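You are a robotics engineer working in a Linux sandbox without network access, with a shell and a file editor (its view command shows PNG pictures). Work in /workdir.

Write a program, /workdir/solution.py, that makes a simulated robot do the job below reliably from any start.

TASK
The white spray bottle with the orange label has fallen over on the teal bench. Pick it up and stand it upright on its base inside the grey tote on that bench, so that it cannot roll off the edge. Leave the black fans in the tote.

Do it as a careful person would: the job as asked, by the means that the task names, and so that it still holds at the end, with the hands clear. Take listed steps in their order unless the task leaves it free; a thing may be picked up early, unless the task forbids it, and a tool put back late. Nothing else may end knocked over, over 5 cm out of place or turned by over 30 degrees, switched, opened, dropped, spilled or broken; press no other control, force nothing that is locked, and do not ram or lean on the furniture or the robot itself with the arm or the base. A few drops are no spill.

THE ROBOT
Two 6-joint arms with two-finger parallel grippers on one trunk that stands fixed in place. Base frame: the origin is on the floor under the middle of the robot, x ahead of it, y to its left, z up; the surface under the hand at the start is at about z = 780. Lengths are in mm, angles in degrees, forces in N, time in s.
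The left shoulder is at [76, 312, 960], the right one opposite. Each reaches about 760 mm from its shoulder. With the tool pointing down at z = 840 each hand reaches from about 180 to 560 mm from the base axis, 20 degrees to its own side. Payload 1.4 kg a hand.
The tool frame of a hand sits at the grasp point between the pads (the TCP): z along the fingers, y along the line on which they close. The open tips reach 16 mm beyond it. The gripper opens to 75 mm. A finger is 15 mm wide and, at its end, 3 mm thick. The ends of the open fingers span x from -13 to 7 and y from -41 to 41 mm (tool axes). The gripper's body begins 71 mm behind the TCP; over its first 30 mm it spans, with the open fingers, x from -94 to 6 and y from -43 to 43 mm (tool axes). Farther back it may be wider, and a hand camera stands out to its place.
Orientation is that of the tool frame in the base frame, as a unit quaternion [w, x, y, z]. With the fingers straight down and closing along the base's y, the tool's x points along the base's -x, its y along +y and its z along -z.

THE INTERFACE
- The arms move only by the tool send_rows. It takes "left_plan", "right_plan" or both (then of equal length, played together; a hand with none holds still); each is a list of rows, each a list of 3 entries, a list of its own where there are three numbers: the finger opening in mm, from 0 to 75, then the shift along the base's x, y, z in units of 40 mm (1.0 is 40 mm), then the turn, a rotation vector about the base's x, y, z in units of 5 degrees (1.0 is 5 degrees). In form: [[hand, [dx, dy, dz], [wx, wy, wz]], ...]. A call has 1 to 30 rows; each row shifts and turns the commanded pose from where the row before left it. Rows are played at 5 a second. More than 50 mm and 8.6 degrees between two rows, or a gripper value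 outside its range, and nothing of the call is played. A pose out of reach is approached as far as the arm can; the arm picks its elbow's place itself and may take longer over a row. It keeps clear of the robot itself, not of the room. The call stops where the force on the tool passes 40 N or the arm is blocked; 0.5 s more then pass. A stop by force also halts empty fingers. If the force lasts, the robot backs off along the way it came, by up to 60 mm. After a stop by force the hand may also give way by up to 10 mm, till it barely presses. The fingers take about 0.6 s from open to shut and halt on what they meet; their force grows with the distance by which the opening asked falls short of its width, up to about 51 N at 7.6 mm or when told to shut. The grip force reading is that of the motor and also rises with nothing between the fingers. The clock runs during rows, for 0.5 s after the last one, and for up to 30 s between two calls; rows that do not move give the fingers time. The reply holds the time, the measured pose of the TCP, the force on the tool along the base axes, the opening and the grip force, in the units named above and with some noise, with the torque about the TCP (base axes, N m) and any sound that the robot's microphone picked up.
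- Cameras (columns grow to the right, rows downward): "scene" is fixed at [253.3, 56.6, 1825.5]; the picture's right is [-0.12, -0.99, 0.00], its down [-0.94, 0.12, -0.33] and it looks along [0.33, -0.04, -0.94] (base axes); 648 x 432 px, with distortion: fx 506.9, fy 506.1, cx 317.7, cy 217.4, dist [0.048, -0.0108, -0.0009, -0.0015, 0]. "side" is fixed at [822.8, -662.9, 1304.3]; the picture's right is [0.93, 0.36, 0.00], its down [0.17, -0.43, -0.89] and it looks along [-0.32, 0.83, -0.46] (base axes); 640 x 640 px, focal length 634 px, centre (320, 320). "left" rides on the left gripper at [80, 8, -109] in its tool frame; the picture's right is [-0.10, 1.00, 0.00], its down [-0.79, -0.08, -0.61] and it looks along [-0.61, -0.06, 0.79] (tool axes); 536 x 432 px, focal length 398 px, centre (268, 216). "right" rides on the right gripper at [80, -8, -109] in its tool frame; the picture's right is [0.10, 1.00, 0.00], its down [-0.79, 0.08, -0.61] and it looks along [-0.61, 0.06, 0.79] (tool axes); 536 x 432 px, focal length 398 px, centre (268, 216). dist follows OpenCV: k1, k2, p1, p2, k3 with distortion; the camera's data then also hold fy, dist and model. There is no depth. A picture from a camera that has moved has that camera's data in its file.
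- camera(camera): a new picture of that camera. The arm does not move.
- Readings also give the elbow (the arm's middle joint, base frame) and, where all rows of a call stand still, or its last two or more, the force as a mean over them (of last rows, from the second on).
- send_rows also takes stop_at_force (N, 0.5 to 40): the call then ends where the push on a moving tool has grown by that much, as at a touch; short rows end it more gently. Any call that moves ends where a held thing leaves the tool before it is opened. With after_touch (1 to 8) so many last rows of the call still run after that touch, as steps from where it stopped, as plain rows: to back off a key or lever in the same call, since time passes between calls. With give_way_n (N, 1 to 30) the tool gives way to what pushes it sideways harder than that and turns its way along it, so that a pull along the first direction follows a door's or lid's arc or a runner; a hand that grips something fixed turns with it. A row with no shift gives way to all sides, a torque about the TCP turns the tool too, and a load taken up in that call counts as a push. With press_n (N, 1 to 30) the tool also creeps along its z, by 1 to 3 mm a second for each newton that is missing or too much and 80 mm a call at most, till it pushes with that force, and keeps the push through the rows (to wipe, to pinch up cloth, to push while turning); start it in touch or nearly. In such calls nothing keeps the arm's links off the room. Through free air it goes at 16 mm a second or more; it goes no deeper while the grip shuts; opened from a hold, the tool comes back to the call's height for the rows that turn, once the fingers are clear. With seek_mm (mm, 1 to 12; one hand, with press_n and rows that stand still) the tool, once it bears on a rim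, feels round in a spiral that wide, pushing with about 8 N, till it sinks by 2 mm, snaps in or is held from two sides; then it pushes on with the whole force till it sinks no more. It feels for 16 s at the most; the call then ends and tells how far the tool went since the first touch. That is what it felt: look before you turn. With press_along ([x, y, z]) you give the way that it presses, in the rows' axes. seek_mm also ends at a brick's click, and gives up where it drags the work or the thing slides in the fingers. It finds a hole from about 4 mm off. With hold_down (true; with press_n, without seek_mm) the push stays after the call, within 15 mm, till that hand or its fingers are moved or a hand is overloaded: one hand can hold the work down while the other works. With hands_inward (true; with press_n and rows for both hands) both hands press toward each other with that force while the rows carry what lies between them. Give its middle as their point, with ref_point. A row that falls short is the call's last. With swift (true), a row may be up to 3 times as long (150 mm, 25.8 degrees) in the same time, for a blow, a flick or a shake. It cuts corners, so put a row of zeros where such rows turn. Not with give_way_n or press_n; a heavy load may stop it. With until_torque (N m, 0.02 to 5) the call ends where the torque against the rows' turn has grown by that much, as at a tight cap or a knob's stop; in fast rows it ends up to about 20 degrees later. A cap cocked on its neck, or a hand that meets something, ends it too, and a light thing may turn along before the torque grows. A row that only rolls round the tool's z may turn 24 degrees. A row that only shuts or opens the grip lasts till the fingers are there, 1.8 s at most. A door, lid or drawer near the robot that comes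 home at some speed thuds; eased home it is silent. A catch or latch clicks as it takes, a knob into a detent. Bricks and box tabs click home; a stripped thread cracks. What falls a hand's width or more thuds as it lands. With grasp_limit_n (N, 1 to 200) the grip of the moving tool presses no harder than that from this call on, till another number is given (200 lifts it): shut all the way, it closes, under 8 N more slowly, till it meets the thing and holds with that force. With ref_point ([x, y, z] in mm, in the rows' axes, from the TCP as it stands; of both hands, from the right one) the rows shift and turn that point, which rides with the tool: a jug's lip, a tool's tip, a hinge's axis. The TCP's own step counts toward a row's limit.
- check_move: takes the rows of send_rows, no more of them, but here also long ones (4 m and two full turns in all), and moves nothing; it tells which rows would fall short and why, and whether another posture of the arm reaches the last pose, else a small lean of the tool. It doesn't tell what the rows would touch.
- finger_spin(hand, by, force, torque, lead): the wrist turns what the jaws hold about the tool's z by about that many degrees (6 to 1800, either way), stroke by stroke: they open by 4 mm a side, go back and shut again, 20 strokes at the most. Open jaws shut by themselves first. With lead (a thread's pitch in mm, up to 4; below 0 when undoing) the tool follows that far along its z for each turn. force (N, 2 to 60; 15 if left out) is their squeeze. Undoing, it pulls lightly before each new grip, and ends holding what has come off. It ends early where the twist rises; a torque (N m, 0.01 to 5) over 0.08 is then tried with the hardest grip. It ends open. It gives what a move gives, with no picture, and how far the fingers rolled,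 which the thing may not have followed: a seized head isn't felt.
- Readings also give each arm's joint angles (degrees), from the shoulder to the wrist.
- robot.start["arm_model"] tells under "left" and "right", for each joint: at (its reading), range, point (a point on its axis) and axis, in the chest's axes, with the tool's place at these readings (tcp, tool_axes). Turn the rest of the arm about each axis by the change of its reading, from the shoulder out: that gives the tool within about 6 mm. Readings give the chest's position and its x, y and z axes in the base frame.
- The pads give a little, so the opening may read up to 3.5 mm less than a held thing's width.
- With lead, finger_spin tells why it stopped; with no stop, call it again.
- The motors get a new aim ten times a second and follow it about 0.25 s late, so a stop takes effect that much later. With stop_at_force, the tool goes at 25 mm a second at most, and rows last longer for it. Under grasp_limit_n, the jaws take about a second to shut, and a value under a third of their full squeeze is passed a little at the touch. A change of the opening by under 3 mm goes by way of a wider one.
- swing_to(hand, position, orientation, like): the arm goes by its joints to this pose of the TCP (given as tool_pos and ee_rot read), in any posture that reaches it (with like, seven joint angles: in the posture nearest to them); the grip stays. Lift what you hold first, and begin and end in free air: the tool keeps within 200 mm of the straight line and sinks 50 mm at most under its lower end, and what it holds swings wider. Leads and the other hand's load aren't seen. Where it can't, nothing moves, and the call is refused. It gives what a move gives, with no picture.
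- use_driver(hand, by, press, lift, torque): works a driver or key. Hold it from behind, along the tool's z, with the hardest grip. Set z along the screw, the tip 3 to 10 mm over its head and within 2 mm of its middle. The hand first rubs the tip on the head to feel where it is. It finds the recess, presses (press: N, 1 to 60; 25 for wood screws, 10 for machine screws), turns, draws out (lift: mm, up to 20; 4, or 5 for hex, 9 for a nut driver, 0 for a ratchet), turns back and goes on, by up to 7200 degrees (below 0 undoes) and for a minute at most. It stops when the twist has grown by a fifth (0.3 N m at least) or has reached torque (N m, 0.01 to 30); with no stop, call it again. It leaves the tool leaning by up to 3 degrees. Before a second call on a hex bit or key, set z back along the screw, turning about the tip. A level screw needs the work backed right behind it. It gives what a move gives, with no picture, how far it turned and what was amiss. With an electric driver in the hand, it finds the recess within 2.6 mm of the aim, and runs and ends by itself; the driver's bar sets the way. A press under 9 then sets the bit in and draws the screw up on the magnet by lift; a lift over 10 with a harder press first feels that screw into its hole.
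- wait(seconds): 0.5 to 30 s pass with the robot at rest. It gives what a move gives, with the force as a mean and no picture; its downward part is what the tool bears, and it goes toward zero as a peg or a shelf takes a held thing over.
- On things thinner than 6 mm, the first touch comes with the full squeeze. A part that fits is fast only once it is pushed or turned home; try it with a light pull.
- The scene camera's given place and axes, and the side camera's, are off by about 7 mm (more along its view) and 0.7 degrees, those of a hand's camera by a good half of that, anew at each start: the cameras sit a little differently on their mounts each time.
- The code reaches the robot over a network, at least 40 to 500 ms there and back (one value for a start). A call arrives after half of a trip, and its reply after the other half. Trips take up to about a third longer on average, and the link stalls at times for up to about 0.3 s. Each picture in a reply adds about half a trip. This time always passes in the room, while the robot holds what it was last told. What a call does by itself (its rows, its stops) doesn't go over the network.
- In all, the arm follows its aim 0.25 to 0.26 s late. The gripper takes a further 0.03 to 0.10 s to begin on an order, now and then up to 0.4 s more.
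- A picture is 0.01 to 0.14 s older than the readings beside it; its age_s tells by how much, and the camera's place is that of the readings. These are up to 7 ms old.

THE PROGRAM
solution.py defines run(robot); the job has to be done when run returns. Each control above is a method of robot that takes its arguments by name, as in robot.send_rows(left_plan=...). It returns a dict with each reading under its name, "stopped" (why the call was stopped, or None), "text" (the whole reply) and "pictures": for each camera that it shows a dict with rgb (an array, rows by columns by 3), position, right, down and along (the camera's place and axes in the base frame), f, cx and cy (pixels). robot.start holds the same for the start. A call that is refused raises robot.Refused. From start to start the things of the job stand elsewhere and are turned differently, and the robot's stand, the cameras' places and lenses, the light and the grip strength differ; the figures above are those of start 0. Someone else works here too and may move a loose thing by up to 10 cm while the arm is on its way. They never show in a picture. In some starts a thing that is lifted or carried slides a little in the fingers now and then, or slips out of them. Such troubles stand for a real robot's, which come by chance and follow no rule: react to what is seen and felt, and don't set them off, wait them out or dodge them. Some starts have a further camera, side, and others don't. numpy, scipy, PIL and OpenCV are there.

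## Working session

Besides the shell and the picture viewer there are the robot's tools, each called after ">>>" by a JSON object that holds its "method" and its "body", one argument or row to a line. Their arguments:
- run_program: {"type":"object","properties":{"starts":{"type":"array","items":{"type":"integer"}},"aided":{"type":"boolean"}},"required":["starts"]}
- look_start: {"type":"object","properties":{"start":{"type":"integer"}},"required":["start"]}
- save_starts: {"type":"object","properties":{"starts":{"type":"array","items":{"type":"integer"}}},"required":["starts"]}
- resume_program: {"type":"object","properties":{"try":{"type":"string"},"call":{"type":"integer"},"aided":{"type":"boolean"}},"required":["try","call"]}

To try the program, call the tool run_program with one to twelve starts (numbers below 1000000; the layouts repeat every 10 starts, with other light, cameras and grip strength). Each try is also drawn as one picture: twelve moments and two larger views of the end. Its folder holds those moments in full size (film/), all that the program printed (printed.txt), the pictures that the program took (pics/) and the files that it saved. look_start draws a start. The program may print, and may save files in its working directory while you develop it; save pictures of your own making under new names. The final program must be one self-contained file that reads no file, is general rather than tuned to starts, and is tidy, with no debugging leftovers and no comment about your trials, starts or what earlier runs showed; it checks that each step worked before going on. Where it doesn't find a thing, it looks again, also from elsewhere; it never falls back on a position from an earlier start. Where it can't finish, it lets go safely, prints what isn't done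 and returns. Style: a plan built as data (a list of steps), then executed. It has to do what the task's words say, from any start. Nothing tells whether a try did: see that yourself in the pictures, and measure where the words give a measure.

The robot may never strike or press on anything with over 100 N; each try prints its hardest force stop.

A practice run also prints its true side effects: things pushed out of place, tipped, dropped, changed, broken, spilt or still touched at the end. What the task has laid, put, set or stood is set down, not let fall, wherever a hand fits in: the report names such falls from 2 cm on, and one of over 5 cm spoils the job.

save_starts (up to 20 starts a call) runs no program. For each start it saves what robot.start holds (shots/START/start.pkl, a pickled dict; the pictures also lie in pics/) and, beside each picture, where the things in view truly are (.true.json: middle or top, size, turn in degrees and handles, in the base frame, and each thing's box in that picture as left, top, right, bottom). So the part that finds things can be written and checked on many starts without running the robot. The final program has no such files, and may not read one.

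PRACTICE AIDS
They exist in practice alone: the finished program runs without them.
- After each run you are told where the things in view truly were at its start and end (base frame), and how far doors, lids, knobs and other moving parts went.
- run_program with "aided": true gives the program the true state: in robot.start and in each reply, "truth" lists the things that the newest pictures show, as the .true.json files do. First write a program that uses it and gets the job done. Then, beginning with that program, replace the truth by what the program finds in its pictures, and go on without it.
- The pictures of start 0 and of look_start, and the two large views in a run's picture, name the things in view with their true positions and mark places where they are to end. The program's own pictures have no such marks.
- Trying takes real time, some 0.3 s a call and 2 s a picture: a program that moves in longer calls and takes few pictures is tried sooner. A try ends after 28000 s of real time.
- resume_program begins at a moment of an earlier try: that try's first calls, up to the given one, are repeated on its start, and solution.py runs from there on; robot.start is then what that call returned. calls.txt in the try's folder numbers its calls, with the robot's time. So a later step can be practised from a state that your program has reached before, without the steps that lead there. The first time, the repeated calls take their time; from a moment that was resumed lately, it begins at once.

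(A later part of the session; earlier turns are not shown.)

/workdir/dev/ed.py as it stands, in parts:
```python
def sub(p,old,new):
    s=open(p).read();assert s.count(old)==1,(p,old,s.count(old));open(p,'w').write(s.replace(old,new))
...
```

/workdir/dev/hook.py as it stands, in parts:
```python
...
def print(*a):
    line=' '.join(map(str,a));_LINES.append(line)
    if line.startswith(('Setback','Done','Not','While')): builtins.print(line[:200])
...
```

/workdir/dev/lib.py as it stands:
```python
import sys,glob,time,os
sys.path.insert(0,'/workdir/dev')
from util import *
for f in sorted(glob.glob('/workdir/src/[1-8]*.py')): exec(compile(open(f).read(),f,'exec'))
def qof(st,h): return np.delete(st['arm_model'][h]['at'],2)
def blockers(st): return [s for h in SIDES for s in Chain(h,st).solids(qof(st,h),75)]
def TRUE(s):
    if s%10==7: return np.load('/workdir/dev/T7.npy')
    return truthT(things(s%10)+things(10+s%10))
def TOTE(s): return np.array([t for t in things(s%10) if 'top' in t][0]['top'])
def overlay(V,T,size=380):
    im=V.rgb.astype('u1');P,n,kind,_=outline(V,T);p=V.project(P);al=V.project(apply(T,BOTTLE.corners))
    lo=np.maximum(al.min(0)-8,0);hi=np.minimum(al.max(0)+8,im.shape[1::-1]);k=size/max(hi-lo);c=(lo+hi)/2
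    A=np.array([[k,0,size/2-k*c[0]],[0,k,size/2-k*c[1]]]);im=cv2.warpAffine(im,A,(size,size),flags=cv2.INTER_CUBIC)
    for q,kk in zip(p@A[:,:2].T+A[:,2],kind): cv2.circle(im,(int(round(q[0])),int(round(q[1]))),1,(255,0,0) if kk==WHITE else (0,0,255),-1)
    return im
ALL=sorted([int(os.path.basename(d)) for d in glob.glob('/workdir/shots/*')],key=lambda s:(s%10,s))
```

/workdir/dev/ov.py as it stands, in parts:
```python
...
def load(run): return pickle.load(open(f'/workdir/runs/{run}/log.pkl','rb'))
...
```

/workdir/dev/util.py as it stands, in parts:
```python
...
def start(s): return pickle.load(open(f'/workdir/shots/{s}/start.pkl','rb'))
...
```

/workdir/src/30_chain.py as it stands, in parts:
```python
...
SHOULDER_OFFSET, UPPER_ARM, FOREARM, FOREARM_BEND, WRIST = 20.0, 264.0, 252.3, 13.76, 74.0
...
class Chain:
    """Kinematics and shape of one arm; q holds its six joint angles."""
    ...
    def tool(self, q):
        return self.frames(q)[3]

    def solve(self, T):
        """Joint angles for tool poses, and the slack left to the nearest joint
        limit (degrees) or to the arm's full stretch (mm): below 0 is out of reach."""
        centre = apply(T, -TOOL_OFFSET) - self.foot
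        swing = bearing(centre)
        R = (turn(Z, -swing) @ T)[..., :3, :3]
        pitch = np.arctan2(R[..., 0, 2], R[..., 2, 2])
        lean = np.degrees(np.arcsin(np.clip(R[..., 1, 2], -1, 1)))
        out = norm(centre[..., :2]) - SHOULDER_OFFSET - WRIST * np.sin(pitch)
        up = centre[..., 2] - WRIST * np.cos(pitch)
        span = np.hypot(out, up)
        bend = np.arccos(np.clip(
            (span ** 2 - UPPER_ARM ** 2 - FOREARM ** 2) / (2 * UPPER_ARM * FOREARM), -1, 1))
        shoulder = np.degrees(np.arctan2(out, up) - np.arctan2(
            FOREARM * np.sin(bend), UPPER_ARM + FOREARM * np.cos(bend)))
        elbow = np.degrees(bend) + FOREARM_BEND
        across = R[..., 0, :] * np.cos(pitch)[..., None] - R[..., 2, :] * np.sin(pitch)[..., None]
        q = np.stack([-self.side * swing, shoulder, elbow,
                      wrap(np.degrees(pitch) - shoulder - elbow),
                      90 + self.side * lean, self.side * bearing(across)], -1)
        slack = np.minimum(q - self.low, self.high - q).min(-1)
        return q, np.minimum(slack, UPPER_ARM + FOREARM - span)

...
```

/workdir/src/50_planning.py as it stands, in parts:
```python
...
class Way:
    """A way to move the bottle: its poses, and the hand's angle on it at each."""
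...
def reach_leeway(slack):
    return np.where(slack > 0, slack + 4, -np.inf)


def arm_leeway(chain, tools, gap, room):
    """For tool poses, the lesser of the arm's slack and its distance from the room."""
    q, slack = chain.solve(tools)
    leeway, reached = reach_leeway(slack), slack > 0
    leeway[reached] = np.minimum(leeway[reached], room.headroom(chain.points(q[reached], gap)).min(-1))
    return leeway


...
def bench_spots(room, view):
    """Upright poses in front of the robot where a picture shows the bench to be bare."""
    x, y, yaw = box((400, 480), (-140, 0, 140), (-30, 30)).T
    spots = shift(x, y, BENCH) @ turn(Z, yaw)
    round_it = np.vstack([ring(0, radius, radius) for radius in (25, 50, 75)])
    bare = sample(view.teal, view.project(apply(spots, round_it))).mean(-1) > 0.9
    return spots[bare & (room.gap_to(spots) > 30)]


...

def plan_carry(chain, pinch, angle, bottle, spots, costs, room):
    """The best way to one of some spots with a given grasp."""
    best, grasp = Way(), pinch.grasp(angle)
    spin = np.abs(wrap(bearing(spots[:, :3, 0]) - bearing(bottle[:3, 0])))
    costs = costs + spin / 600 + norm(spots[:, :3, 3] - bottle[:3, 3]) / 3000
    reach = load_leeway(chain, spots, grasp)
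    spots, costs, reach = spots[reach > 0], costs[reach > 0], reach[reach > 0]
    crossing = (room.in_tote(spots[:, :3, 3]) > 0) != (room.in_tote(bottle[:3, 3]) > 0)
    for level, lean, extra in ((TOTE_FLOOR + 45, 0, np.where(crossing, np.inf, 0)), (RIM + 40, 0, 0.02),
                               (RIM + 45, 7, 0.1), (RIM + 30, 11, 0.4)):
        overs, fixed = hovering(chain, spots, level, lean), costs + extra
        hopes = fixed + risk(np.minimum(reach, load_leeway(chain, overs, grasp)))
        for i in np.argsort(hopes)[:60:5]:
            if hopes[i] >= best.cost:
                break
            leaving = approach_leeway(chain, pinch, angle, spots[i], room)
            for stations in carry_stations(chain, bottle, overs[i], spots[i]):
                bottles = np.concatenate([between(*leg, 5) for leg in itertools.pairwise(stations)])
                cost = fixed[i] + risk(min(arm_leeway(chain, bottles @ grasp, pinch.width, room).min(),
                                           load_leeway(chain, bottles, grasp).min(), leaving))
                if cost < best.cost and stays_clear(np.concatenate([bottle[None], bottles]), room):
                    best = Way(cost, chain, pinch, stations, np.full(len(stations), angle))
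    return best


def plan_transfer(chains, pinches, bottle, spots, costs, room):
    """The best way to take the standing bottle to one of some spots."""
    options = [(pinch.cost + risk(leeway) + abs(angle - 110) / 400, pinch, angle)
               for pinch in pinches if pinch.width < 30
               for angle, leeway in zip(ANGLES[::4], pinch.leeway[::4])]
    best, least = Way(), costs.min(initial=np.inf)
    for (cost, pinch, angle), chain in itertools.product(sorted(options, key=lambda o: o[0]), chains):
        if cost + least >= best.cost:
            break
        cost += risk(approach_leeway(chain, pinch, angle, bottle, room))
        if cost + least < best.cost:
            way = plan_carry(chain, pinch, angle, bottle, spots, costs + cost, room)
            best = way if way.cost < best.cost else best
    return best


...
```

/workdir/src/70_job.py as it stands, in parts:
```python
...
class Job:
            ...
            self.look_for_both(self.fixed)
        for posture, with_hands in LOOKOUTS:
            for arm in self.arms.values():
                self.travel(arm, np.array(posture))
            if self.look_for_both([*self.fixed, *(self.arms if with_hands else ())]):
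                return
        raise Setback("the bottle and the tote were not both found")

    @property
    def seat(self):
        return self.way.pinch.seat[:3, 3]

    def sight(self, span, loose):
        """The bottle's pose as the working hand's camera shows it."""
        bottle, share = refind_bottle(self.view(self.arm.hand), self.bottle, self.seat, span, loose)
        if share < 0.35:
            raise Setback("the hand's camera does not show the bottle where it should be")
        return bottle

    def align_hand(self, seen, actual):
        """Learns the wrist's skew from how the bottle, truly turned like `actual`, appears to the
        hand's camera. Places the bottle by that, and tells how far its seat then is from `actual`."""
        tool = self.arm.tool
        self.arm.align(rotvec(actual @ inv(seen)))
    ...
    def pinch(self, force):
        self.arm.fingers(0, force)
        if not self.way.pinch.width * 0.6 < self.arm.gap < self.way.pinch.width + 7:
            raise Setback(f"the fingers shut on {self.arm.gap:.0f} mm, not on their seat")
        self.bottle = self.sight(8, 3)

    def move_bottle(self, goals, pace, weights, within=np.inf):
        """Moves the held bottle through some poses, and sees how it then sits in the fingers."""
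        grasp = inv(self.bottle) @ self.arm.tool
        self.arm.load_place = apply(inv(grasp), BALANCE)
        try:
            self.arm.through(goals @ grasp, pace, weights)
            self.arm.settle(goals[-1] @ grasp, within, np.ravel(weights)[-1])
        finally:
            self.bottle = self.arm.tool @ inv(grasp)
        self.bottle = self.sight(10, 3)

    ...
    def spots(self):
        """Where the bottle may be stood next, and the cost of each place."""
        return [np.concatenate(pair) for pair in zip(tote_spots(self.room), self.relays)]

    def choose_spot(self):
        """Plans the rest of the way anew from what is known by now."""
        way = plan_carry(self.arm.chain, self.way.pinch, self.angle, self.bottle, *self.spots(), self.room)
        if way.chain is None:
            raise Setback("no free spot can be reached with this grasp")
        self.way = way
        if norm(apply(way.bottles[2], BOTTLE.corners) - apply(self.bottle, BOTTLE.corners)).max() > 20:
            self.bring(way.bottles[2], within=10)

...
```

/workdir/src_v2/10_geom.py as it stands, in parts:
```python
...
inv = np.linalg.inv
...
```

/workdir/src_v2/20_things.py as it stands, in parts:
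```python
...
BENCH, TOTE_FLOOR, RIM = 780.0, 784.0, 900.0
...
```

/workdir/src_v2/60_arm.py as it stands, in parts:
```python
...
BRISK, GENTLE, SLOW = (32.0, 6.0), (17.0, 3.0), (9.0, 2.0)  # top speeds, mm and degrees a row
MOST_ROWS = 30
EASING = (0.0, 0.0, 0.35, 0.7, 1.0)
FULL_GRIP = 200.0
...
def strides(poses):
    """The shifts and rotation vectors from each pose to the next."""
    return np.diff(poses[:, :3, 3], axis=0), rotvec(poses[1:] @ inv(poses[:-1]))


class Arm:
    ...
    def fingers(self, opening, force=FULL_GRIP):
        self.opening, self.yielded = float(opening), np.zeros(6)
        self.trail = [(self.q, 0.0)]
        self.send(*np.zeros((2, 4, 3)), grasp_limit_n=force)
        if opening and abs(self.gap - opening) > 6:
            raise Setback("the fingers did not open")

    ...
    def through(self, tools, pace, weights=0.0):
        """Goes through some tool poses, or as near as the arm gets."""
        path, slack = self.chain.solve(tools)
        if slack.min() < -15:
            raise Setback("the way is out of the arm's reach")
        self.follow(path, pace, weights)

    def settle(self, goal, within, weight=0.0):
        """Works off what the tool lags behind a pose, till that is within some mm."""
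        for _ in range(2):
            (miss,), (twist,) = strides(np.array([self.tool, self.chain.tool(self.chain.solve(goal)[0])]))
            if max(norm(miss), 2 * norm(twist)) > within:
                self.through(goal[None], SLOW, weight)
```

```bash
cd /workdir; sed -e 's/ lag .*model/ model/; s/ lag .*//' runs/013_start6/dev.txt | sed -n '/pinch it firmly/,$p' | cut -c1-230; echo ======; sed -e 's/ lag .*model/ model/; s/ lag .*//' runs/013_start3/dev.txt | grep -v "sight" | cut -c1-230
```

```text
Step: pinch it firmly
     fingers (0, 200.0) gap 23.7 force 52.0 at [ 499.  190. 1041.]
     sight a=0.92 moved [0.1 0.1 0.1] [-0.1 -0.1 -0.1] tcp_b [ -6.1   0.7 250. ] z_b [57.3 -0.   0.5] | err head [ -8. -10.  11.] base [-10. -10.  11.] rot [ 0.   0.5 -0.4] true tilt 0.6
Step: lift it
     move l t=108.0 n=9 w=8.0 at [ 503.  193. 1066.] err [-0.4 -1.2  0.1] [-0.4  0.5 -0.5] dq [ 0.1  0.3 -0.3 -0.3 -0.4  0.9] gap 23.8 model [ 2.5  2.2  6.2 -0.2]
     sight a=0.94 moved [ 0.5 -0.4  0.1] [ 0.  -0.1  0.1] tcp_b [ -6.7   0.4 249.8] z_b [57.3 -0.1  0.5] | err head [ -9. -13.  13.] base [ -5. -11.  12.] rot [ 0.6 -0.9 -0.8] true tilt 1.7
     move l t=113.0 n=8 w=8.0 at [ 504.  194. 1194.] err [ 1.4 -0.1 -1.2] [-0.1  0.2  0. ] dq [ 0.   0.3 -0.1 -0.1  0.1  0.1] gap 23.8 model [ 2.5  2.4  6.2 -0.2]
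     sight a=0.92 moved [ 0.2 -0.2  0.2] [0.2 0.2 0. ] tcp_b [ -6.9   0.4 249.7] z_b [57.3 -0.1  0.8] | err head [ -8. -14.  12.] base [-6. -9. 12.] rot [ 1.  -0.4 -0.5] true tilt 1.2
     observe [502. 185. 946.] up [ 1.  1. 57.] yaw -60 skew [ 1.9 -2.6  4.7] offs [[-11.0, -8.0, 9.0], [-1.0, -8.0, 7.0]] fans 3 tote [776. 136.] | err head [ -8. -14.  14.] base [-10. -13.  14.] rot [ 0.3  0.4 -0.5] true tilt 1.2
Step: choose its spot
   way 0.60 left seat [ -2.   0. 253.] az 0 ang 90.0->90.0 end [712. 142. 784.] up [ 0.  0. 57.] yaw -60 top 946 lean 7 0s
Step: carry it over the spot
     move l t=119.8 n=8 w=8.0 at [ 679.  153. 1191.] err [-0.5 -1.7 -1.5] [-0.3  0.8 -0.6] dq [ 0.1  0.5 -0.8  0.4 -0.4  0.7] gap 23.8 model [ 3.7  2.5  8.  -1.4]
     sight a=0.91 moved [-0.9  0.9 -0.4] [-0.4 -0.4 -0.3] tcp_b [ -5.7   0.7 250. ] z_b [57.3  0.1  0.2] | err head [-13. -17.  18.] base [ -9. -21.  18.] rot [-0.7 -0.8 -0.9] true tilt 5.9
     observe [707. 139. 939.] up [-6.  2. 57.] yaw -61 skew [ 3.2 -2.4  3.9] offs [[-14.0, -12.0, 6.0], [-3.0, -12.0, 7.0]] fans 3 tote [773. 132.] | err head [-12. -17.  14.] base [-11. -19.  14.] rot [-0.3 -0.1 -0.6] true tilt 5
Step: lower it
     move l t=125.4 n=8 w=8.0 at [ 707.  144. 1061.] err [ 0.   0.1 -4.9] [ 0.1  1.  -0.3] dq [-0.   0.6 -0.6  1.2 -0.3 -0.1] gap 23.8 model [ 3.8  2.5  7.1 -0. ]
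     sight a=0.84 moved [-0.2  0.   0.2] [-0.3 -0.4 -0.5] tcp_b [ -5.6   0.8 249.8] z_b [57.3  0.6 -0.3] | err head [-10. -19.  14.] base [-10. -20.  14.] rot [-0.3 -0.1 -1.2] true tilt 0.7
     move l t=130.7 n=2 w=0.0 at [ 710.  143. 1044.] err [ 2.8 -0.5 12.1] [-0.7 -1.8 -0. ] dq [-0.   0.4 -1.6 -1.6 -0.   1.2] gap 23.8
     sight a=0.89 moved [0.  0.4 0.2] [-0.3  0.1  0.1] tcp_b [ -5.3   0.6 249.7] z_b [57.3  0.5 -0.5] | err head [-12. -18.  10.] base [ -9. -24.  11.] rot [-1.2 -0.5 -0.9] true tilt 1.2
Step: check that it stands
     observe [720. 139. 791.] up [-2.  0. 57.] yaw -60 skew [ 4.6 -2.4  2.1] offs [[-15.0, -11.0, 0.0], [-2.0, -10.0, -1.0]] fans 3 tote [771. 134.] | err head [-12. -18.   6.] base [ -8. -19.   7.] rot [-0.2 -0.8 -0.9] true tilt 
Step: let go of it
     fingers (75.0,) gap 74.9 force 0.2 at [ 708.  144. 1032.]
Step: take the hand away
     move l t=137.2 n=8 w=0.0 at [ 655.  238. 1041.] err [  2.5  -0.9 -16.9] [0.1 0.5 0.3] dq [ 0.2  1.3  1.2 -1.6  0.5 -0.4] gap 74.9
     move l t=145.2 n=1 w=0.0 at [ 307.  476. 1147.] err [-2.8  0.9 -1.2] [-0.   0.6  0.2] dq [-0.3 -0.   0.1  0.4  0.2 -0.3] gap 74.9
   look True scene tote (array([786., 145.]), 0.1, [[841.0, 147.0], [858.0, 264.0], [856.0, 24.0]]) bottle [733. 151. 784.] up [ 0.  0. 57.] yaw -60 | mid err [ 5. -6. -0.] 9s
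Done: the bottle stands upright in the tote.
======
   look True scene tote (array([744., -53.]), 0.7, [[802.0, -54.0], [813.0, -180.0], [816.0, 66.0]]) bottle [575. 199. 780.] up [ 0.  0. 57.] yaw 1 | err head [10. -1.  0.] base [10. -1.  0.] rot [-0.   0.   0.7] true tilt 0.0 13s
     move l t=12.9 n=1 w=0.0 at [ 309.  474. 1152.] err [-0.4 -0.5  3.6] [ 0.4 -0.7 -0. ] dq [-0.  -0.5 -0.1 -0.2 -0.1  0. ] gap 74.9
     move r t=17.6 n=1 w=0.0 at [ 310. -473. 1151.] err [-0.3  1.9  2.7] [ 0.1 -0.3  0. ] dq [ 0.1 -0.  -0.7  0.6 -0.1  0.3] gap 75.0
   look True scene tote (array([744., -55.]), 0.7, [[802.0, -56.0], [813.0, -179.0], [816.0, 64.0]]) bottle [575. 199. 780.] up [ 0.  0. 57.] yaw 1 | err head [10. -1.  0.] base [10. -1.  0.] rot [-0.   0.   0.7] true tilt 0.0 14s
   way 1.17 left seat [ -2.   0. 253.] az 0 ang 80.0->80.0 end [687.  38. 784.] up [ 0.  0. 57.] yaw -59 top 940 lean 0 4s
Step: go near the bottle
     fingers (75.0,) gap 74.9 force 0.0 at [ 309.  475. 1152.]
     move l t=38.0 n=2 w=0.0 at [ 445.  197. 1012.] err [-0.2 -0.9 -4. ] [0.  0.4 0.2] dq [ 0.3  0.8  0.1 -0.5  0.6  0.1] gap 74.9
Step: check that nothing has moved
Step: close in on the bottle
     move l t=42.1 n=3 w=0.0 at [ 524.  201. 1027.] err [ 0.1 -0.4 -2.7] [0.3 0.3 0.3] dq [ 0.2  0.5 -0.  -0.2  0.5 -0.3] gap 74.9
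     move l t=44.6 n=3 w=0.0 at [ 576.  200. 1026.] err [ 0.6  0.3 -4.5] [ 0.2  0.5 -0.5] dq [-0.3  0.4  0.1  0.1 -0.8  0.1] gap 74.9
     move l t=46.4 n=1 w=0.0 at [ 577.  199. 1026.] err [ 0.9 -0.1 -4.8] [ 0.1  0.9 -0.4] dq [-0.2  0.3 -0.1  0.7 -0.5  0.3] gap 74.9
     move l t=47.6 n=1 w=0.0 at [ 576.  200. 1031.] err [0.1 0.5 0.1] [-0.1  0.4 -0.1] dq [-0.1 -0.3 -0.1  0.8 -0.1  0.2] gap 74.9
     skew [-0.2  0.1 -1.5] offs [[5.0, -1.0, 3.0], [5.0, -1.0, 3.0]] miss [ 0.9  2.5 -0.5]
Step: pinch it firmly
     fingers (0, 200.0) gap 23.7 force 58.7 at [ 576.  201. 1030.]
Step: lift it
     move l t=60.0 n=9 w=8.0 at [ 579.  202. 1062.] err [-0.2 -2.7  7. ] [-1.1 -0.3 -1. ] dq [ 0.1  0.2 -0.9 -1.2 -0.6  2.1] gap 23.6 model [ 3.   2.3  7.9 -1.6]
     move l t=63.2 n=8 w=8.0 at [ 568.  205. 1212.] err [-10.6   0.5  24.7] [ -0.1 -13.    0.1] dq [ -0.2  -0.2   4.7 -18.6   0.3   1.6] gap 0.1 model [ 0.  0.  0. -0.]
Setback: the move was stopped: stopped in row 11 (left hand): the held thing left the tool; the commanded pose is now the measured one
     fingers (75.0,) gap 75.0 force 0.0 at [ 568.  205. 1211.]
     move l t=68.4 n=8 w=0.0 at [ 492.  282. 1224.] err [-2.3 -2.8  4.2] [-0.1 -1.1 -0.5] dq [ 0.2  0.1 -0.  -2.   0.1  1.1] gap 75.0
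     move l t=78.2 n=2 w=0.0 at [ 308.  475. 1153.] err [-1.8  0.3  4.8] [ 0.8 -0.4  0. ] dq [-0.  -0.4 -0.5  0.2  0.3 -0.3] gap 75.0
   look True scene tote (array([744., -55.]), 0.7, [[802.0, -56.0], [813.0, -179.0], [816.0, 64.0]]) bottle [575. 203. 780.] up [ 0.  0. 57.] yaw -47 | err head [10. -0.  0.] base [10. -0.  0.] rot [-0.  -0.   0.4] true tilt 0.1 9
   way 1.28 left seat [ -2.   0. 249.] az 0 ang 90.0->90.0 end [671.  46. 784.] up [ 0.  0. 57.] yaw -74 top 945 lean 7 1s
Step: go near the bottle
     fingers (75.0,) gap 75.0 force 0.1 at [ 308.  475. 1153.]
     move l t=97.1 n=2 w=0.0 at [ 496.  287. 1025.] err [-1.  -1.4  1.3] [ 0.  -0.2 -0.2] dq [ 0.1 -0.3  0.2 -0.2 -0.1  0.1] gap 75.0
Step: check that nothing has moved
Step: close in on the bottle
     move l t=101.2 n=3 w=0.0 at [ 537.  233. 1028.] err [-0.5 -0.7 -1.4] [-0.3  0.4 -0.4] dq [-0.   0.3 -0.1 -0.1 -0.4  0.4] gap 75.0
     move l t=103.7 n=3 w=0.0 at [ 575.  198. 1027.] err [ 0.6  0.7 -1.6] [-0.1  0.5  0.1] dq [-0.1  0.2 -0.2  0.4  0.   0. ] gap 75.0
     skew [ 0.2  0.5 -1.3] offs [[3.0, -10.0, -1.0], [3.0, -10.0, -1.0]] miss [ 1.1  1.  -1.6]
Step: pinch it firmly
     fingers (0, 200.0) gap 23.8 force 58.6 at [ 576.  199. 1021.]
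Step: lift it
     move l t=110.1 n=9 w=8.0 at [ 579.  198. 1121.] err [ 2.8 -1.  74.4] [  0.8 -13.8  -0.1] dq [ 0.1 -3.4 -2.9 -7.3  0.  -0.2] gap 0.0 model [0. 0. 0. 0.]
Setback: the move was stopped: stopped in row 15 (left hand): the held thing left the tool; the commanded pose is now the measured one
     fingers (75.0,) gap 75.0 force 0.0 at [ 578.  198. 1121.]
     move l t=115.2 n=8 w=0.0 at [ 502.  280. 1133.] err [-2.2  2.   1.5] [-0.2 -0.3 -0.4] dq [-0.5  0.1  0.2 -1.7 -0.8  1.3] gap 75.0
     move l t=124.2 n=2 w=0.0 at [ 308.  477. 1152.] err [-1.5  2.5  4.3] [0.8 0.  0. ] dq [-0.3  0.2 -1.1  0.4  0.4 -0.6] gap 75.0
   look True scene tote (array([744., -55.]), 0.7, [[802.0, -56.0], [813.0, -179.0], [816.0, 64.0]]) bottle [568. 203. 780.] up [ 0.  0. 57.] yaw -47 | err head [10. -1. -0.] base [ 9. -0. -0.] rot [0.2 0.2 0.9] true tilt 0.3 10s
   way 1.43 left seat [ -2.   0. 253.] az 0 ang 90.0->90.0 end [671.  46. 784.] up [ 0.  0. 57.] yaw -74 top 945 lean 7 1s
Step: go near the bottle
     fingers (75.0,) gap 75.0 force 0.0 at [ 308.  478. 1153.]
     move l t=143.7 n=2 w=0.0 at [ 488.  286. 1027.] err [-0.7 -1.2 -1. ] [-0.2  0.  -0.1] dq [ 0.1  0.1  0.4 -0.9  0.   0.5] gap 75.0
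Step: check that nothing has moved
Step: close in on the bottle
     move l t=147.7 n=3 w=0.0 at [ 529.  238. 1020.] err [-1.1  0.1 -0.7] [-0.2  0.  -0. ] dq [-0.1  0.   0.4 -0.6 -0.1  0.3] gap 75.0
     move l t=150.4 n=3 w=0.0 at [ 567.  198. 1031.] err [0.4 0.4 0.4] [-0.2  0.2  0.1] dq [-0.   0.  -0.2  0.2  0.1  0.2] gap 75.0
     skew [-0.1  0.6 -1.2] offs [[3.0, -9.0, 0.0], [3.0, -9.0, 0.0]] miss [1.2 1.  0.2]
Step: pinch it firmly
     fingers (0, 200.0) gap 23.9 force 58.9 at [ 569.  200. 1028.]
Step: lift it
     move l t=157.3 n=9 w=8.0 at [ 570.  198. 1052.] err [ 0.9 -2.1 -0.5] [ 0.3 -0.   0.2] dq [ 0.4  0.  -0.2  0.4  0.6 -0.5] gap 23.9 model [2.9 2.5 8.2 0.1]
     move l t=162.6 n=8 w=8.0 at [ 569.  199. 1193.] err [-0.4 -0.2  1.3] [-0.3 -0.2 -0. ] dq [-0.  -0.1  0.3 -0.7 -0.1  0.4] gap 23.9 model [2.9 2.6 8.2 0.2]
     observe [567. 193. 937.] up [ 0.  0. 57.] yaw -46 skew [ 2.8  0.2 -3.3] offs [[2.0, -7.0, -5.0], [3.0, -6.0, -11.0]] fans 3 tote [745. -62.] | err head [11. -7. -6.] base [12. -7. -6.] rot [-0.1 -0.3  0.6] true tilt 0.7
Step: choose its spot
   way 0.98 left seat [ -2.   0. 253.] az 0 ang 90.0->90.0 end [671.  39. 784.] up [ 0.  0. 57.] yaw -74 top 945 lean 7 0s
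Step: carry it over the spot
     move l t=169.6 n=8 w=8.0 at [ 642.   55. 1172.] err [  0.6  -1.4 -16.1] [ 0.6  2.8 -0.2] dq [ 0.1 -3.   8.  -1.9 -0.1 -0.4] gap 23.8 model [ 3.7  2.3  7.3 -0.5]
     move l t=172.3 n=1 w=8.0 at [ 650.   56. 1153.] err [  8.7  -0.5 -34.8] [ 0.7  4.2 -0. ] dq [-0.1 -1.1  8.4 -2.9 -0.1 -0. ] gap 23.8 model [ 3.7  2.3  7.3 -0.5]
     move l t=175.8 n=1 w=8.0 at [ 643.   55. 1173.] err [  1.3  -1.8 -15.3] [ 0.3  2.6 -0.3] dq [ 0.1 -2.7  7.9 -2.9 -0.2  0.4] gap 23.8 model [ 3.7  2.3  7.3 -0.5]
     observe [657.  42. 916.] up [-4.  1. 57.] yaw -75 skew [ 3.4 -0.4 -4.2] offs [[-7.0, -11.0, -4.0], [-6.0, -10.0, -13.0]] fans 3 tote [735. -66.] | err head [  3. -12.  -1.] base [  4. -11.  -1.] rot [ 0.2 -0.2  0.5] true tilt
     move l t=180.5 n=8 w=8.0 at [ 632.   52. 1194.] err [-1.2 -1.9 -4.2] [ 0.5  1.3 -0.7] dq [ 0.1  1.6 -3.2  3.5 -0.6 -0.5] gap 23.8 model [ 3.6  2.4  7.4 -0.9]
     observe [657.  36. 943.] up [-5.  2. 57.] yaw -75 skew [ 2.2  0.2 -3.3] offs [[-4.0, -11.0, 2.0], [-2.0, -10.0, -11.0]] fans 3 tote [741. -67.] | err head [  6. -11.   1.] base [  8. -10.   1.] rot [ 0.3 -0.4  1.1] true tilt 
     move l t=184.5 n=8 w=8.0 at [ 640.   52. 1193.] err [ 2.  -0.5 -5.9] [-0.   1.2 -0.3] dq [-0.   1.7 -2.2  1.2 -0.3  0.6] gap 23.8 model [ 3.7  2.4  7.4 -1. ]
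     move l t=187.0 n=1 w=8.0 at [ 643.   51. 1184.] err [  4.7  -1.7 -14.5] [ 0.3  2.1 -0.2] dq [ 0.1  2.4 -2.3  2.  -0.1  0.1] gap 23.8 model [ 3.7  2.4  7.4 -1. ]
     move l t=189.9 n=1 w=8.0 at [ 643.   52. 1183.] err [  4.2  -0.5 -15.4] [ 0.5  2.5 -0.2] dq [-0.   2.3 -2.3  2.7 -0.2 -0.2] gap 23.8 model [ 3.7  2.4  7.4 -1. ]
     observe [658.  35. 927.] up [-4.  2. 57.] yaw -75 skew [ 1.8 -0.3 -2.9] offs [[-6.0, -11.0, 3.0], [-4.0, -9.0, -12.0]] fans 3 tote [739. -64.] | err head [  4. -11.   2.] base [ 7. -9.  2.] rot [ 0.4 -0.5  0.4] true tilt 4.1
     move l t=194.6 n=8 w=8.0 at [ 643.   54. 1175.] err [  5.9  -2.  -25.2] [ 0.6  3.6 -0. ] dq [ 0.1  1.1  1.9  0.8  0.1 -0.1] gap 23.8 model [ 3.7  2.4  7.4 -1.1]
     move l t=197.7 n=1 w=8.0 at [ 641.   55. 1181.] err [  3.5  -0.9 -19.7] [0.3 3.  0.2] dq [ 0.1 -0.7  4.5 -1.   0.3  0.3] gap 23.8 model [ 3.7  2.4  7.4 -1.1]
     move l t=200.6 n=1 w=8.0 at [ 642.   56. 1186.] err [  4.8  -0.  -14.1] [0.3 1.8 0. ] dq [-0.1  1.2  0.1  0.4 -0.1  0.1] gap 23.8 model [ 3.7  2.4  7.4 -1.1]
     observe [664.  38. 932.] up [-5.  3. 57.] yaw -74 skew [ 1.7 -0.1 -2.8] offs [[-4.0, -10.0, 5.0], [-3.0, -8.0, -12.0]] fans 3 tote [741. -63.] | err head [  7. -10.   2.] base [ 9. -8.  2.] rot [ 0.4 -0.5  0.8] true tilt 5.4
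Step: lower it
     move l t=206.7 n=8 w=8.0 at [ 667.   43. 1071.] err [-1.6 -1.  -0.8] [ 0.2  1.1 -0.4] dq [ 0.1  0.5 -1.4  2.2 -0.3 -0.2] gap 23.8 model [3.7 2.4 6.4 0.2]
     move l t=212.1 n=2 w=0.0 at [ 671.   45. 1039.] err [2.8 0.1 1.2] [-0.3 -0.3  0.2] dq [-0.   0.7 -1.2 -0.3  0.2  0.5] gap 23.8
Step: check that it stands
     observe [673.  37. 784.] up [-1.  0. 57.] yaw -74 skew [ 1.5 -0.3 -3. ] offs [[-7.0, -12.0, 2.0], [-4.0, -9.0, -14.0]] fans 3 tote [739. -65.] | err head [  5. -11.  -0.] base [ 7. -9. -0.] rot [ 0.5 -0.4  0.3] true tilt 0.7
Step: let go of it
     fingers (75.0,) gap 74.8 force 0.0 at [ 671.   44. 1040.]
Step: take the hand away
     move l t=219.2 n=8 w=0.0 at [ 642.  150. 1053.] err [  1.    0.3 -12.8] [-0.   1.4 -0. ] dq [-0.   1.   0.5 -0.  -0.  -0. ] gap 74.8
     move l t=227.7 n=1 w=0.0 at [ 306.  474. 1147.] err [-4.1 -1.1 -0.8] [-0.6  0.5  0.6] dq [-0.3 -0.2 -0.1  1.  -0.   0.3] gap 74.8
   look True scene tote (array([744., -55.]), 0.7, [[802.0, -56.0], [813.0, -179.0], [816.0, 64.0]]) bottle [679.  48. 784.] up [-0. -0. 57.] yaw -73 | mid err [13.  1.  0.] 10s
Done: the bottle stands upright in the tote.
```

View /workdir/runs/013_start3/film.png

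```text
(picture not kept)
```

```bash
cd /workdir/dev; cat > t8.py <<'EOF'
from lib import *
np.set_printoptions(suppress=True,linewidth=200,precision=1)
for r,s in (('013_start3',3),('013_start5',5),('013_start6',6),('011_start1',1),('011_start5',5)):
    L=pickle.load(open(f'/workdir/runs/{r}/log.pkl','rb'));c=Chain('left',start(s));print(r)
    for e in L:
        if e['step'] in('carry_over','lower') and e['camera']=='left':
            q,sl=c.solve(e['tool']);print('  ',e['step'],q,'bend',round(q[2]-FOREARM_BEND,1),'slack',sl.round(1),e['tool'][:3,3])
print(start(3)['arm_model']['left']['range'])
EOF
python3 t8.py
```

```text
013_start3
   carry_over [ 9.  56.9 21.7  9.4 24.2 -1. ] bend 7.9 slack 1.2 [ 643.    54.8 1172.9]
   carry_over [ 9.3 53.  25.8  6.1 24.1  0.2] bend 12.0 slack 2.8 [ 632.3   52.1 1194.2]
   carry_over [ 9.2 56.6 21.8  6.2 24.8  1.6] bend 8.0 slack 1.3 [ 642.7   52.2 1183.2]
   carry_over [ 8.8 54.6 25.9  2.2 24.3  2.5] bend 12.2 slack 2.9 [ 642.2   55.9 1186.4]
   lower [ 9.7 59.8 36.9 -3.5 24.9 -2.1] bend 23.2 slack 10.5 [ 667.    43.4 1071.1]
   lower [  9.6  59.5  46.1 -14.3  25.4  -1.3] bend 32.3 slack 20.4 [ 671.    44.6 1039.4]
013_start5
   carry_over [ 34.5  65.1  21.8 -14.3 138.7 -11.8] bend 8.0 slack 1.3 [ 696.9   21.5 1156.2]
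   carry_over [ 34.9  63.9  19.8 -14.8 140.9 -12.7] bend 6.0 slack 0.7 [ 686.2   27.6 1184.1]
   lower [ 33.7  68.4  34.3 -24.5 139.4  -9.3] bend 20.5 slack 8.3 [ 714.7   20.9 1056.1]
   lower [ 34.   68.1  42.3 -32.5 138.8  -9.6] bend 28.6 slack 16.0 [ 712.1   17.4 1023.4]
013_start6
   carry_over [-0.  48.8 38.9 -8.8 29.5  5.5] bend 25.1 slack 12.3 [ 678.8  153.3 1190.8]
   lower [  1.2  56.1  47.7 -13.1  30.7   0.4] bend 33.9 slack 22.4 [ 706.7  143.6 1061.1]
   lower [  1.3  56.4  53.1 -21.8  31.6   1.2] bend 39.3 slack 29.6 [ 709.6  143.  1044. ]
011_start1
   carry_over [ 27.5  29.6  59.7   6.7 132.1   8.7] bend 46.0 slack 41.0 [ 633.4  121.2 1187.3]
   carry_over [ 29.   36.   46.1  18.9 147.6  14.1] bend 32.3 slack 20.4 [ 624.4  140.9 1192.1]
   lower [ 27.6  43.2  59.    8.  146.4  16.7] bend 45.2 slack 31.6 [ 656.3  136.  1058.9]
   lower [ 27.9  43.4  66.1  -0.9 146.8  16.4] bend 52.4 slack 31.2 [ 656.6  133.6 1030.5]
011_start5
   carry_over [ 34.4  59.5  31.7 -22.2 139.  -12.5] bend 18.0 slack 6.3 [ 690.1   28.9 1172.2]
   lower [ 33.5  67.8  36.3 -27.2 138.6  -9.8] bend 22.5 slack 9.9 [ 715.6   22.1 1056.3]
   lower [ 33.7  68.7  41.9 -34.4 138.2  -9.9] bend 28.2 slack 15.5 [ 714.4   18.  1026. ]
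[[-148.0, 173.0], [-88.0, 118.0], [0.0, 0.0], [2.0, 175.0], [-88.0, 88.0], [2.0, 178.0], [-118.0, 118.0]]
```

```bash
cd /workdir; grep "sight\|Step" runs/013_start3/dev.txt | tail -32 | cut -c1-200
```

```text
Step: go near the bottle
Step: check that nothing has moved
Step: close in on the bottle
     sight a=0.89 moved [ 2.  -8.6 -0.4] [0.4 0.8 0.6] tcp_b [-123.2    4.   244. ] z_b [57.3 -0.8  0.9] | err head [12. -9. -0.] base [ 9. -7. -0.] rot [0.3 0.8 1. ] true tilt 0.1
     sight a=0.90 moved [ 1.6 -1.6  1. ] [ 0.1 -0.7 -0.7] tcp_b [-58.1  -1.6 242. ] z_b [57.3  0.3 -0.4] | err head [ 12. -13.   7.] base [ 15. -12.   7.] rot [ 0.1 -0.6 -0.3] true tilt 0.1
     sight a=0.81 moved [-0.6 -0.3  0.1] [-0.8 -0.7 -0.3] tcp_b [ -6.    1.5 242.4] z_b [57.3  0.4 -1.4] | err head [ 13. -11.   5.] base [ 16. -14.   5.] rot [-0.8 -0.7  0.1] true tilt 0.1
Step: pinch it firmly
     sight a=0.86 moved [-0.3 -0.2  0.6] [-1.  -0.7  1.1] tcp_b [ -6.1   2.4 241.4] z_b [57.2 -0.6 -2.4] | err head [ 12. -10.  -0.] base [ 16. -15.   0.] rot [-1.2 -0.9  0.7] true tilt 0.4
Step: lift it
Step: go near the bottle
Step: check that nothing has moved
Step: close in on the bottle
     sight a=0.89 moved [ 1.8 -4.9 -1.7] [-0.8 -0.2  0.3] tcp_b [-120.4    1.4  250.1] z_b [57.3 -0.4 -0.6] | err head [12. -6. -2.] base [12. -9. -2.] rot [-0.6  0.   1.2] true tilt 0.3
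     sight a=0.90 moved [ 2.3 -3.4  0.5] [1.3 0.8 0. ] tcp_b [-60.7  -0.1 245.3] z_b [57.3 -0.   1.6] | err head [ 13. -10.  -6.] base [ 9. -4. -6.] rot [1.4 0.9 0.9] true tilt 0.3
     sight a=0.79 moved [-0.8 -0.6  0.2] [-0.3 -0.4 -0.4] tcp_b [ -5.9   1.5 248.2] z_b [57.3  0.5 -0.5] | err head [ 12. -12.   3.] base [ 13. -12.   3.] rot [-0.1 -0.2  0.4] true tilt 0.3
Step: pinch it firmly
     sight a=0.76 moved [0.  0.8 0.5] [-1.1 -0.5  1.5] tcp_b [ -5.6   2.5 246.8] z_b [57.3 -0.7 -1.9] | err head [ 12. -10.   1.] base [ 16. -12.   1.] rot [-0.6 -0.8  0.8] true tilt 0.6
Step: lift it
     sight a=0.85 moved [-0.1  0.4 -0.1] [-0.3 -0.4 -0.5] tcp_b [ -5.3   2.2 246.9] z_b [57.2 -0.2 -2.4] | err head [12. -9.  3.] base [ 20. -14.   3.] rot [-1.1 -1.8  0.5] true tilt 0.8
     sight a=0.87 moved [-0.1 -0.2  0.2] [-0.1 -0.2  0.3] tcp_b [ -5.4   2.5 246.7] z_b [57.2 -0.5 -2.6] | err head [13. -7.  4.] base [ 20. -14.   4.] rot [-1.5 -1.7  1. ] true tilt 0.8
Step: choose its spot
Step: carry it over the spot
     sight a=0.89 moved [ 1.3 -1.3 -8.8] [ 1.   0.6 -0.1] tcp_b [ -6.5   2.  255.6] z_b [57.3 -0.3 -1.5] | err head [  5. -12.  -0.] base [  4. -12.  -0.] rot [-0.   0.2  1.2] true tilt 3.7
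     sight a=0.90 moved [ 0.   0.4 -0.2] [0.5 0.1 0. ] tcp_b [ -6.1   2.  255.8] z_b [57.3 -0.3 -1. ] | err head [  4. -11.  -2.] base [ 5. -8. -2.] rot [ 0.8 -0.1  0.6] true tilt 5.6
     sight a=0.88 moved [ 0.4 -0.1 -1.9] [0.2 0.3 0. ] tcp_b [ -6.3   1.7 257.7] z_b [57.3 -0.3 -0.7] | err head [  7. -10.   1.] base [ 7. -8.  1.] rot [ 0.4 -0.   0.9] true tilt 4.4
     sight a=0.89 moved [-0.9  0.2  1.7] [-0.1 -0.3 -0.1] tcp_b [ -6.    2.3 255.9] z_b [57.3 -0.2 -0.9] | err head [  6. -10.   2.] base [ 8. -8.  2.] rot [ 0.5 -0.4  0.6] true tilt 5.4
Step: lower it
     sight a=0.86 moved [ 0.4 -0.1 -0.3] [ 0. -0. -0.] tcp_b [ -6.2   2.  256.2] z_b [57.3 -0.1 -0.8] | err head [  5. -12.   2.] base [  6. -14.   2.] rot [-0.3 -0.3  0.3] true tilt 1.5
     sight a=0.86 moved [ 0.1 -0.1  0. ] [0.  0.  0.2] tcp_b [ -6.3   2.  256.2] z_b [57.3 -0.4 -0.8] | err head [  5. -11.  -1.] base [ 6. -9. -1.] rot [ 0.4 -0.1  0.5] true tilt 0.7
Step: check that it stands
Step: let go of it
Step: take the hand away
```

```bash
cd /workdir; cat > /tmp/e.py <<'EOF'
exec(open('dev/ed.py').read())
p='src/30_chain.py'
sub(p,"def solve(self, T):","def solve(self, T, least_bend=0.0):")
sub(p,'''        bend = np.arccos(np.clip(
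            (span ** 2 - UPPER_ARM ** 2 - FOREARM ** 2) / (2 * UPPER_ARM * FOREARM), -1, 1))
''','''        bend = np.arccos(np.clip((span ** 2 - UPPER_ARM ** 2 - FOREARM ** 2) / (2 * UPPER_ARM * FOREARM),
                                 -1, np.cos(np.radians(least_bend))))
''')
p='src/60_arm.py'
sub(p,"path, slack = self.chain.solve(tools)","path, slack = self.chain.solve(tools, LEAST_BEND)")
sub(p,'''            (miss,), (twist,) = strides(np.array([self.tool, self.chain.tool(self.chain.solve(goal)[0])]))
''','''            nearest = self.chain.tool(self.chain.solve(goal, LEAST_BEND)[0])
            (miss,), (twist,) = strides(np.array([self.tool, nearest]))
''')
sub(p,"MOST_ROWS = 30\n","LEAST_BEND = 15.0  # with its elbow any straighter the arm does not follow\nMOST_ROWS = 30\n")
p='src/50_planning.py'
sub(p,'''    leeway, reached = reach_leeway(slack), slack > 0
    sag =''','''    leeway, reached = reach_leeway(slack - 8), slack > 8
    sag =''')
sub(p,'''def plan_carry(chain, pinch, angle, bottle, spots, costs, room):
    """The best way to one of some spots with a given grasp."""
    best, grasp = Way(), pinch.grasp(angle)
''','''def plan_carry(chain, pinch, angle, grasp, bottle, spots, costs, room):
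    """The best way to one of some spots with a given grasp, the tool's pose in the bottle's frame."""
    best = Way()
''')
sub(p,"(RIM + 45, 7, 0.1), (RIM + 30, 11, 0.4)):","(RIM + 43, 6, 0.06), (RIM + 45, 10, 0.15), (RIM + 40, 14, 0.45)):")
sub(p,"way = plan_carry(chain, pinch, angle, bottle, spots, costs + cost, room)","way = plan_carry(chain, pinch, angle, pinch.grasp(angle), bottle, spots, costs + cost, room)")
sub(p,"(-140, 0, 140), (-30, 30)).T","(-140, 0, 140), (-25, 0, 25)).T")
p='src/70_job.py'
sub(p,'''        way = plan_carry(self.arm.chain, self.way.pinch, self.angle, self.bottle, *self.spots(), self.room)
''','''        way = plan_carry(self.arm.chain, self.way.pinch, self.angle, self.grasp,
                         self.bottle, *self.spots(), self.room)
''')
sub(p,'''    def move_bottle(self, goals, pace, weights, within=np.inf):
        """Moves the held bottle through some poses, and sees how it then sits in the fingers."""
        grasp = inv(self.bottle) @ self.arm.tool
''','''    @property
    def grasp(self):
        return inv(self.bottle) @ self.arm.tool

    def move_bottle(self, goals, pace, weights, within=np.inf):
        """Moves the held bottle through some poses, and sees how it then sits in the fingers."""
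        grasp = self.grasp
''')
EOF
python3 /tmp/e.py; cd dev; python3 t7.py | grep -v "^    \["
```

```text
0 carry cost 1.08 left seat [ -2.   0. 253.] az 0 ang 90.0->90.0 pitch 90->90 end [699.  94. 784.] yaw -60 top 943 gap 31 slack 16 lee 20 load [34. 25. 25. 12. 30.] lean 6 q5 [125.  31.  31.  35.  36.] 2.9
1 raise cost 0.68 left seat [ -2.   0. 253.] az 0 ang 260.0->130.0 pitch 11->50 end [453. 205. 780.] yaw -6 top 833 gap 74 slack 31 lee 24 load 0 lean 6 q5 [100.  98.] 0.6
1 carry cost 1.02 left seat [ -2.   0. 253.] az 0 ang 100.0->100.0 pitch 80->80 end [674. 105. 784.] yaw 30 top 945 gap 28 slack 20 lee 24 load [27. 16. 16. 16. 24.] lean 10 q5 [103. 158. 158. 151. 149.] 1.8
2 carry cost 0.83 left seat [ -2.   0. 253.] az 0 ang 90.0->90.0 pitch 90->90 end [689. 136. 784.] yaw -60 top 943 gap 39 slack 24 lee 28 load [33. 20. 20. 21. 26.] lean 6 q5 [118.  26.  26.  31.  32.] 2.3
3 carry cost 0.98 left seat [ -2.   0. 253.] az 0 ang 90.0->90.0 pitch 90->90 end [666.  14. 784.] yaw -75 top 945 gap 37 slack 20 lee 24 load [34. 16. 16. 19. 19.] lean 10 q5 [107.  22.  22.  26.  27.] 2.3
4 raise cost 0.65 left seat [ -2.   0. 253.] az 0 ang 257.5->130.0 pitch 13->50 end [465. 198. 780.] yaw -6 top 833 gap 62 slack 34 lee 28 load 0 lean 6 q5 [102.  99.] 0.4
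4 carry cost 0.77 left seat [ -2.   0. 253.] az 0 ang 100.0->100.0 pitch 80->80 end [674. 310. 784.] yaw 45 top 943 gap 32 slack 25 lee 29 load [29. 21. 21. 22. 28.] lean 6 q5 [104. 153. 153. 147. 146.] 0.9
5 carry cost 2.86 left seat [ -2.   0. 253.] az 0 ang 80.0->80.0 pitch 100->100 end [708.  20. 784.] yaw 15 top 943 gap 11 slack 11 lee 15 load [19. 22. 25.  0. 21.] lean 6 q5 [111. 141. 141. 138. 138.] 3.9
6 raise cost 0.60 left seat [ -2.   0. 253.] az 0 ang 257.5->132.5 pitch 13->48 end [510. 200. 780.] yaw -6 top 833 gap 67 slack 40 lee 28 load 0 lean 6 q5 [101.  97.] 0.5
6 carry cost 1.13 left seat [ -2.   0. 253.] az 0 ang 90.0->90.0 pitch 90->90 end [716. 183. 784.] yaw -60 top 945 gap 31 slack 17 lee 21 load [29. 13. 13. 20. 21.] lean 10 q5 [101.  19.  19.  26.  27.] 1.4
7 raise cost 5.34 left seat [  0.   0. 158.] az 90 ang 52.5->107.5 pitch 64->72 end [619. 168. 784.] yaw -86 top 809 gap 14 slack 5 lee 1 load 0 lean 4 q5 [105. 113.] 3.5
7 carry NONE 0.3
```

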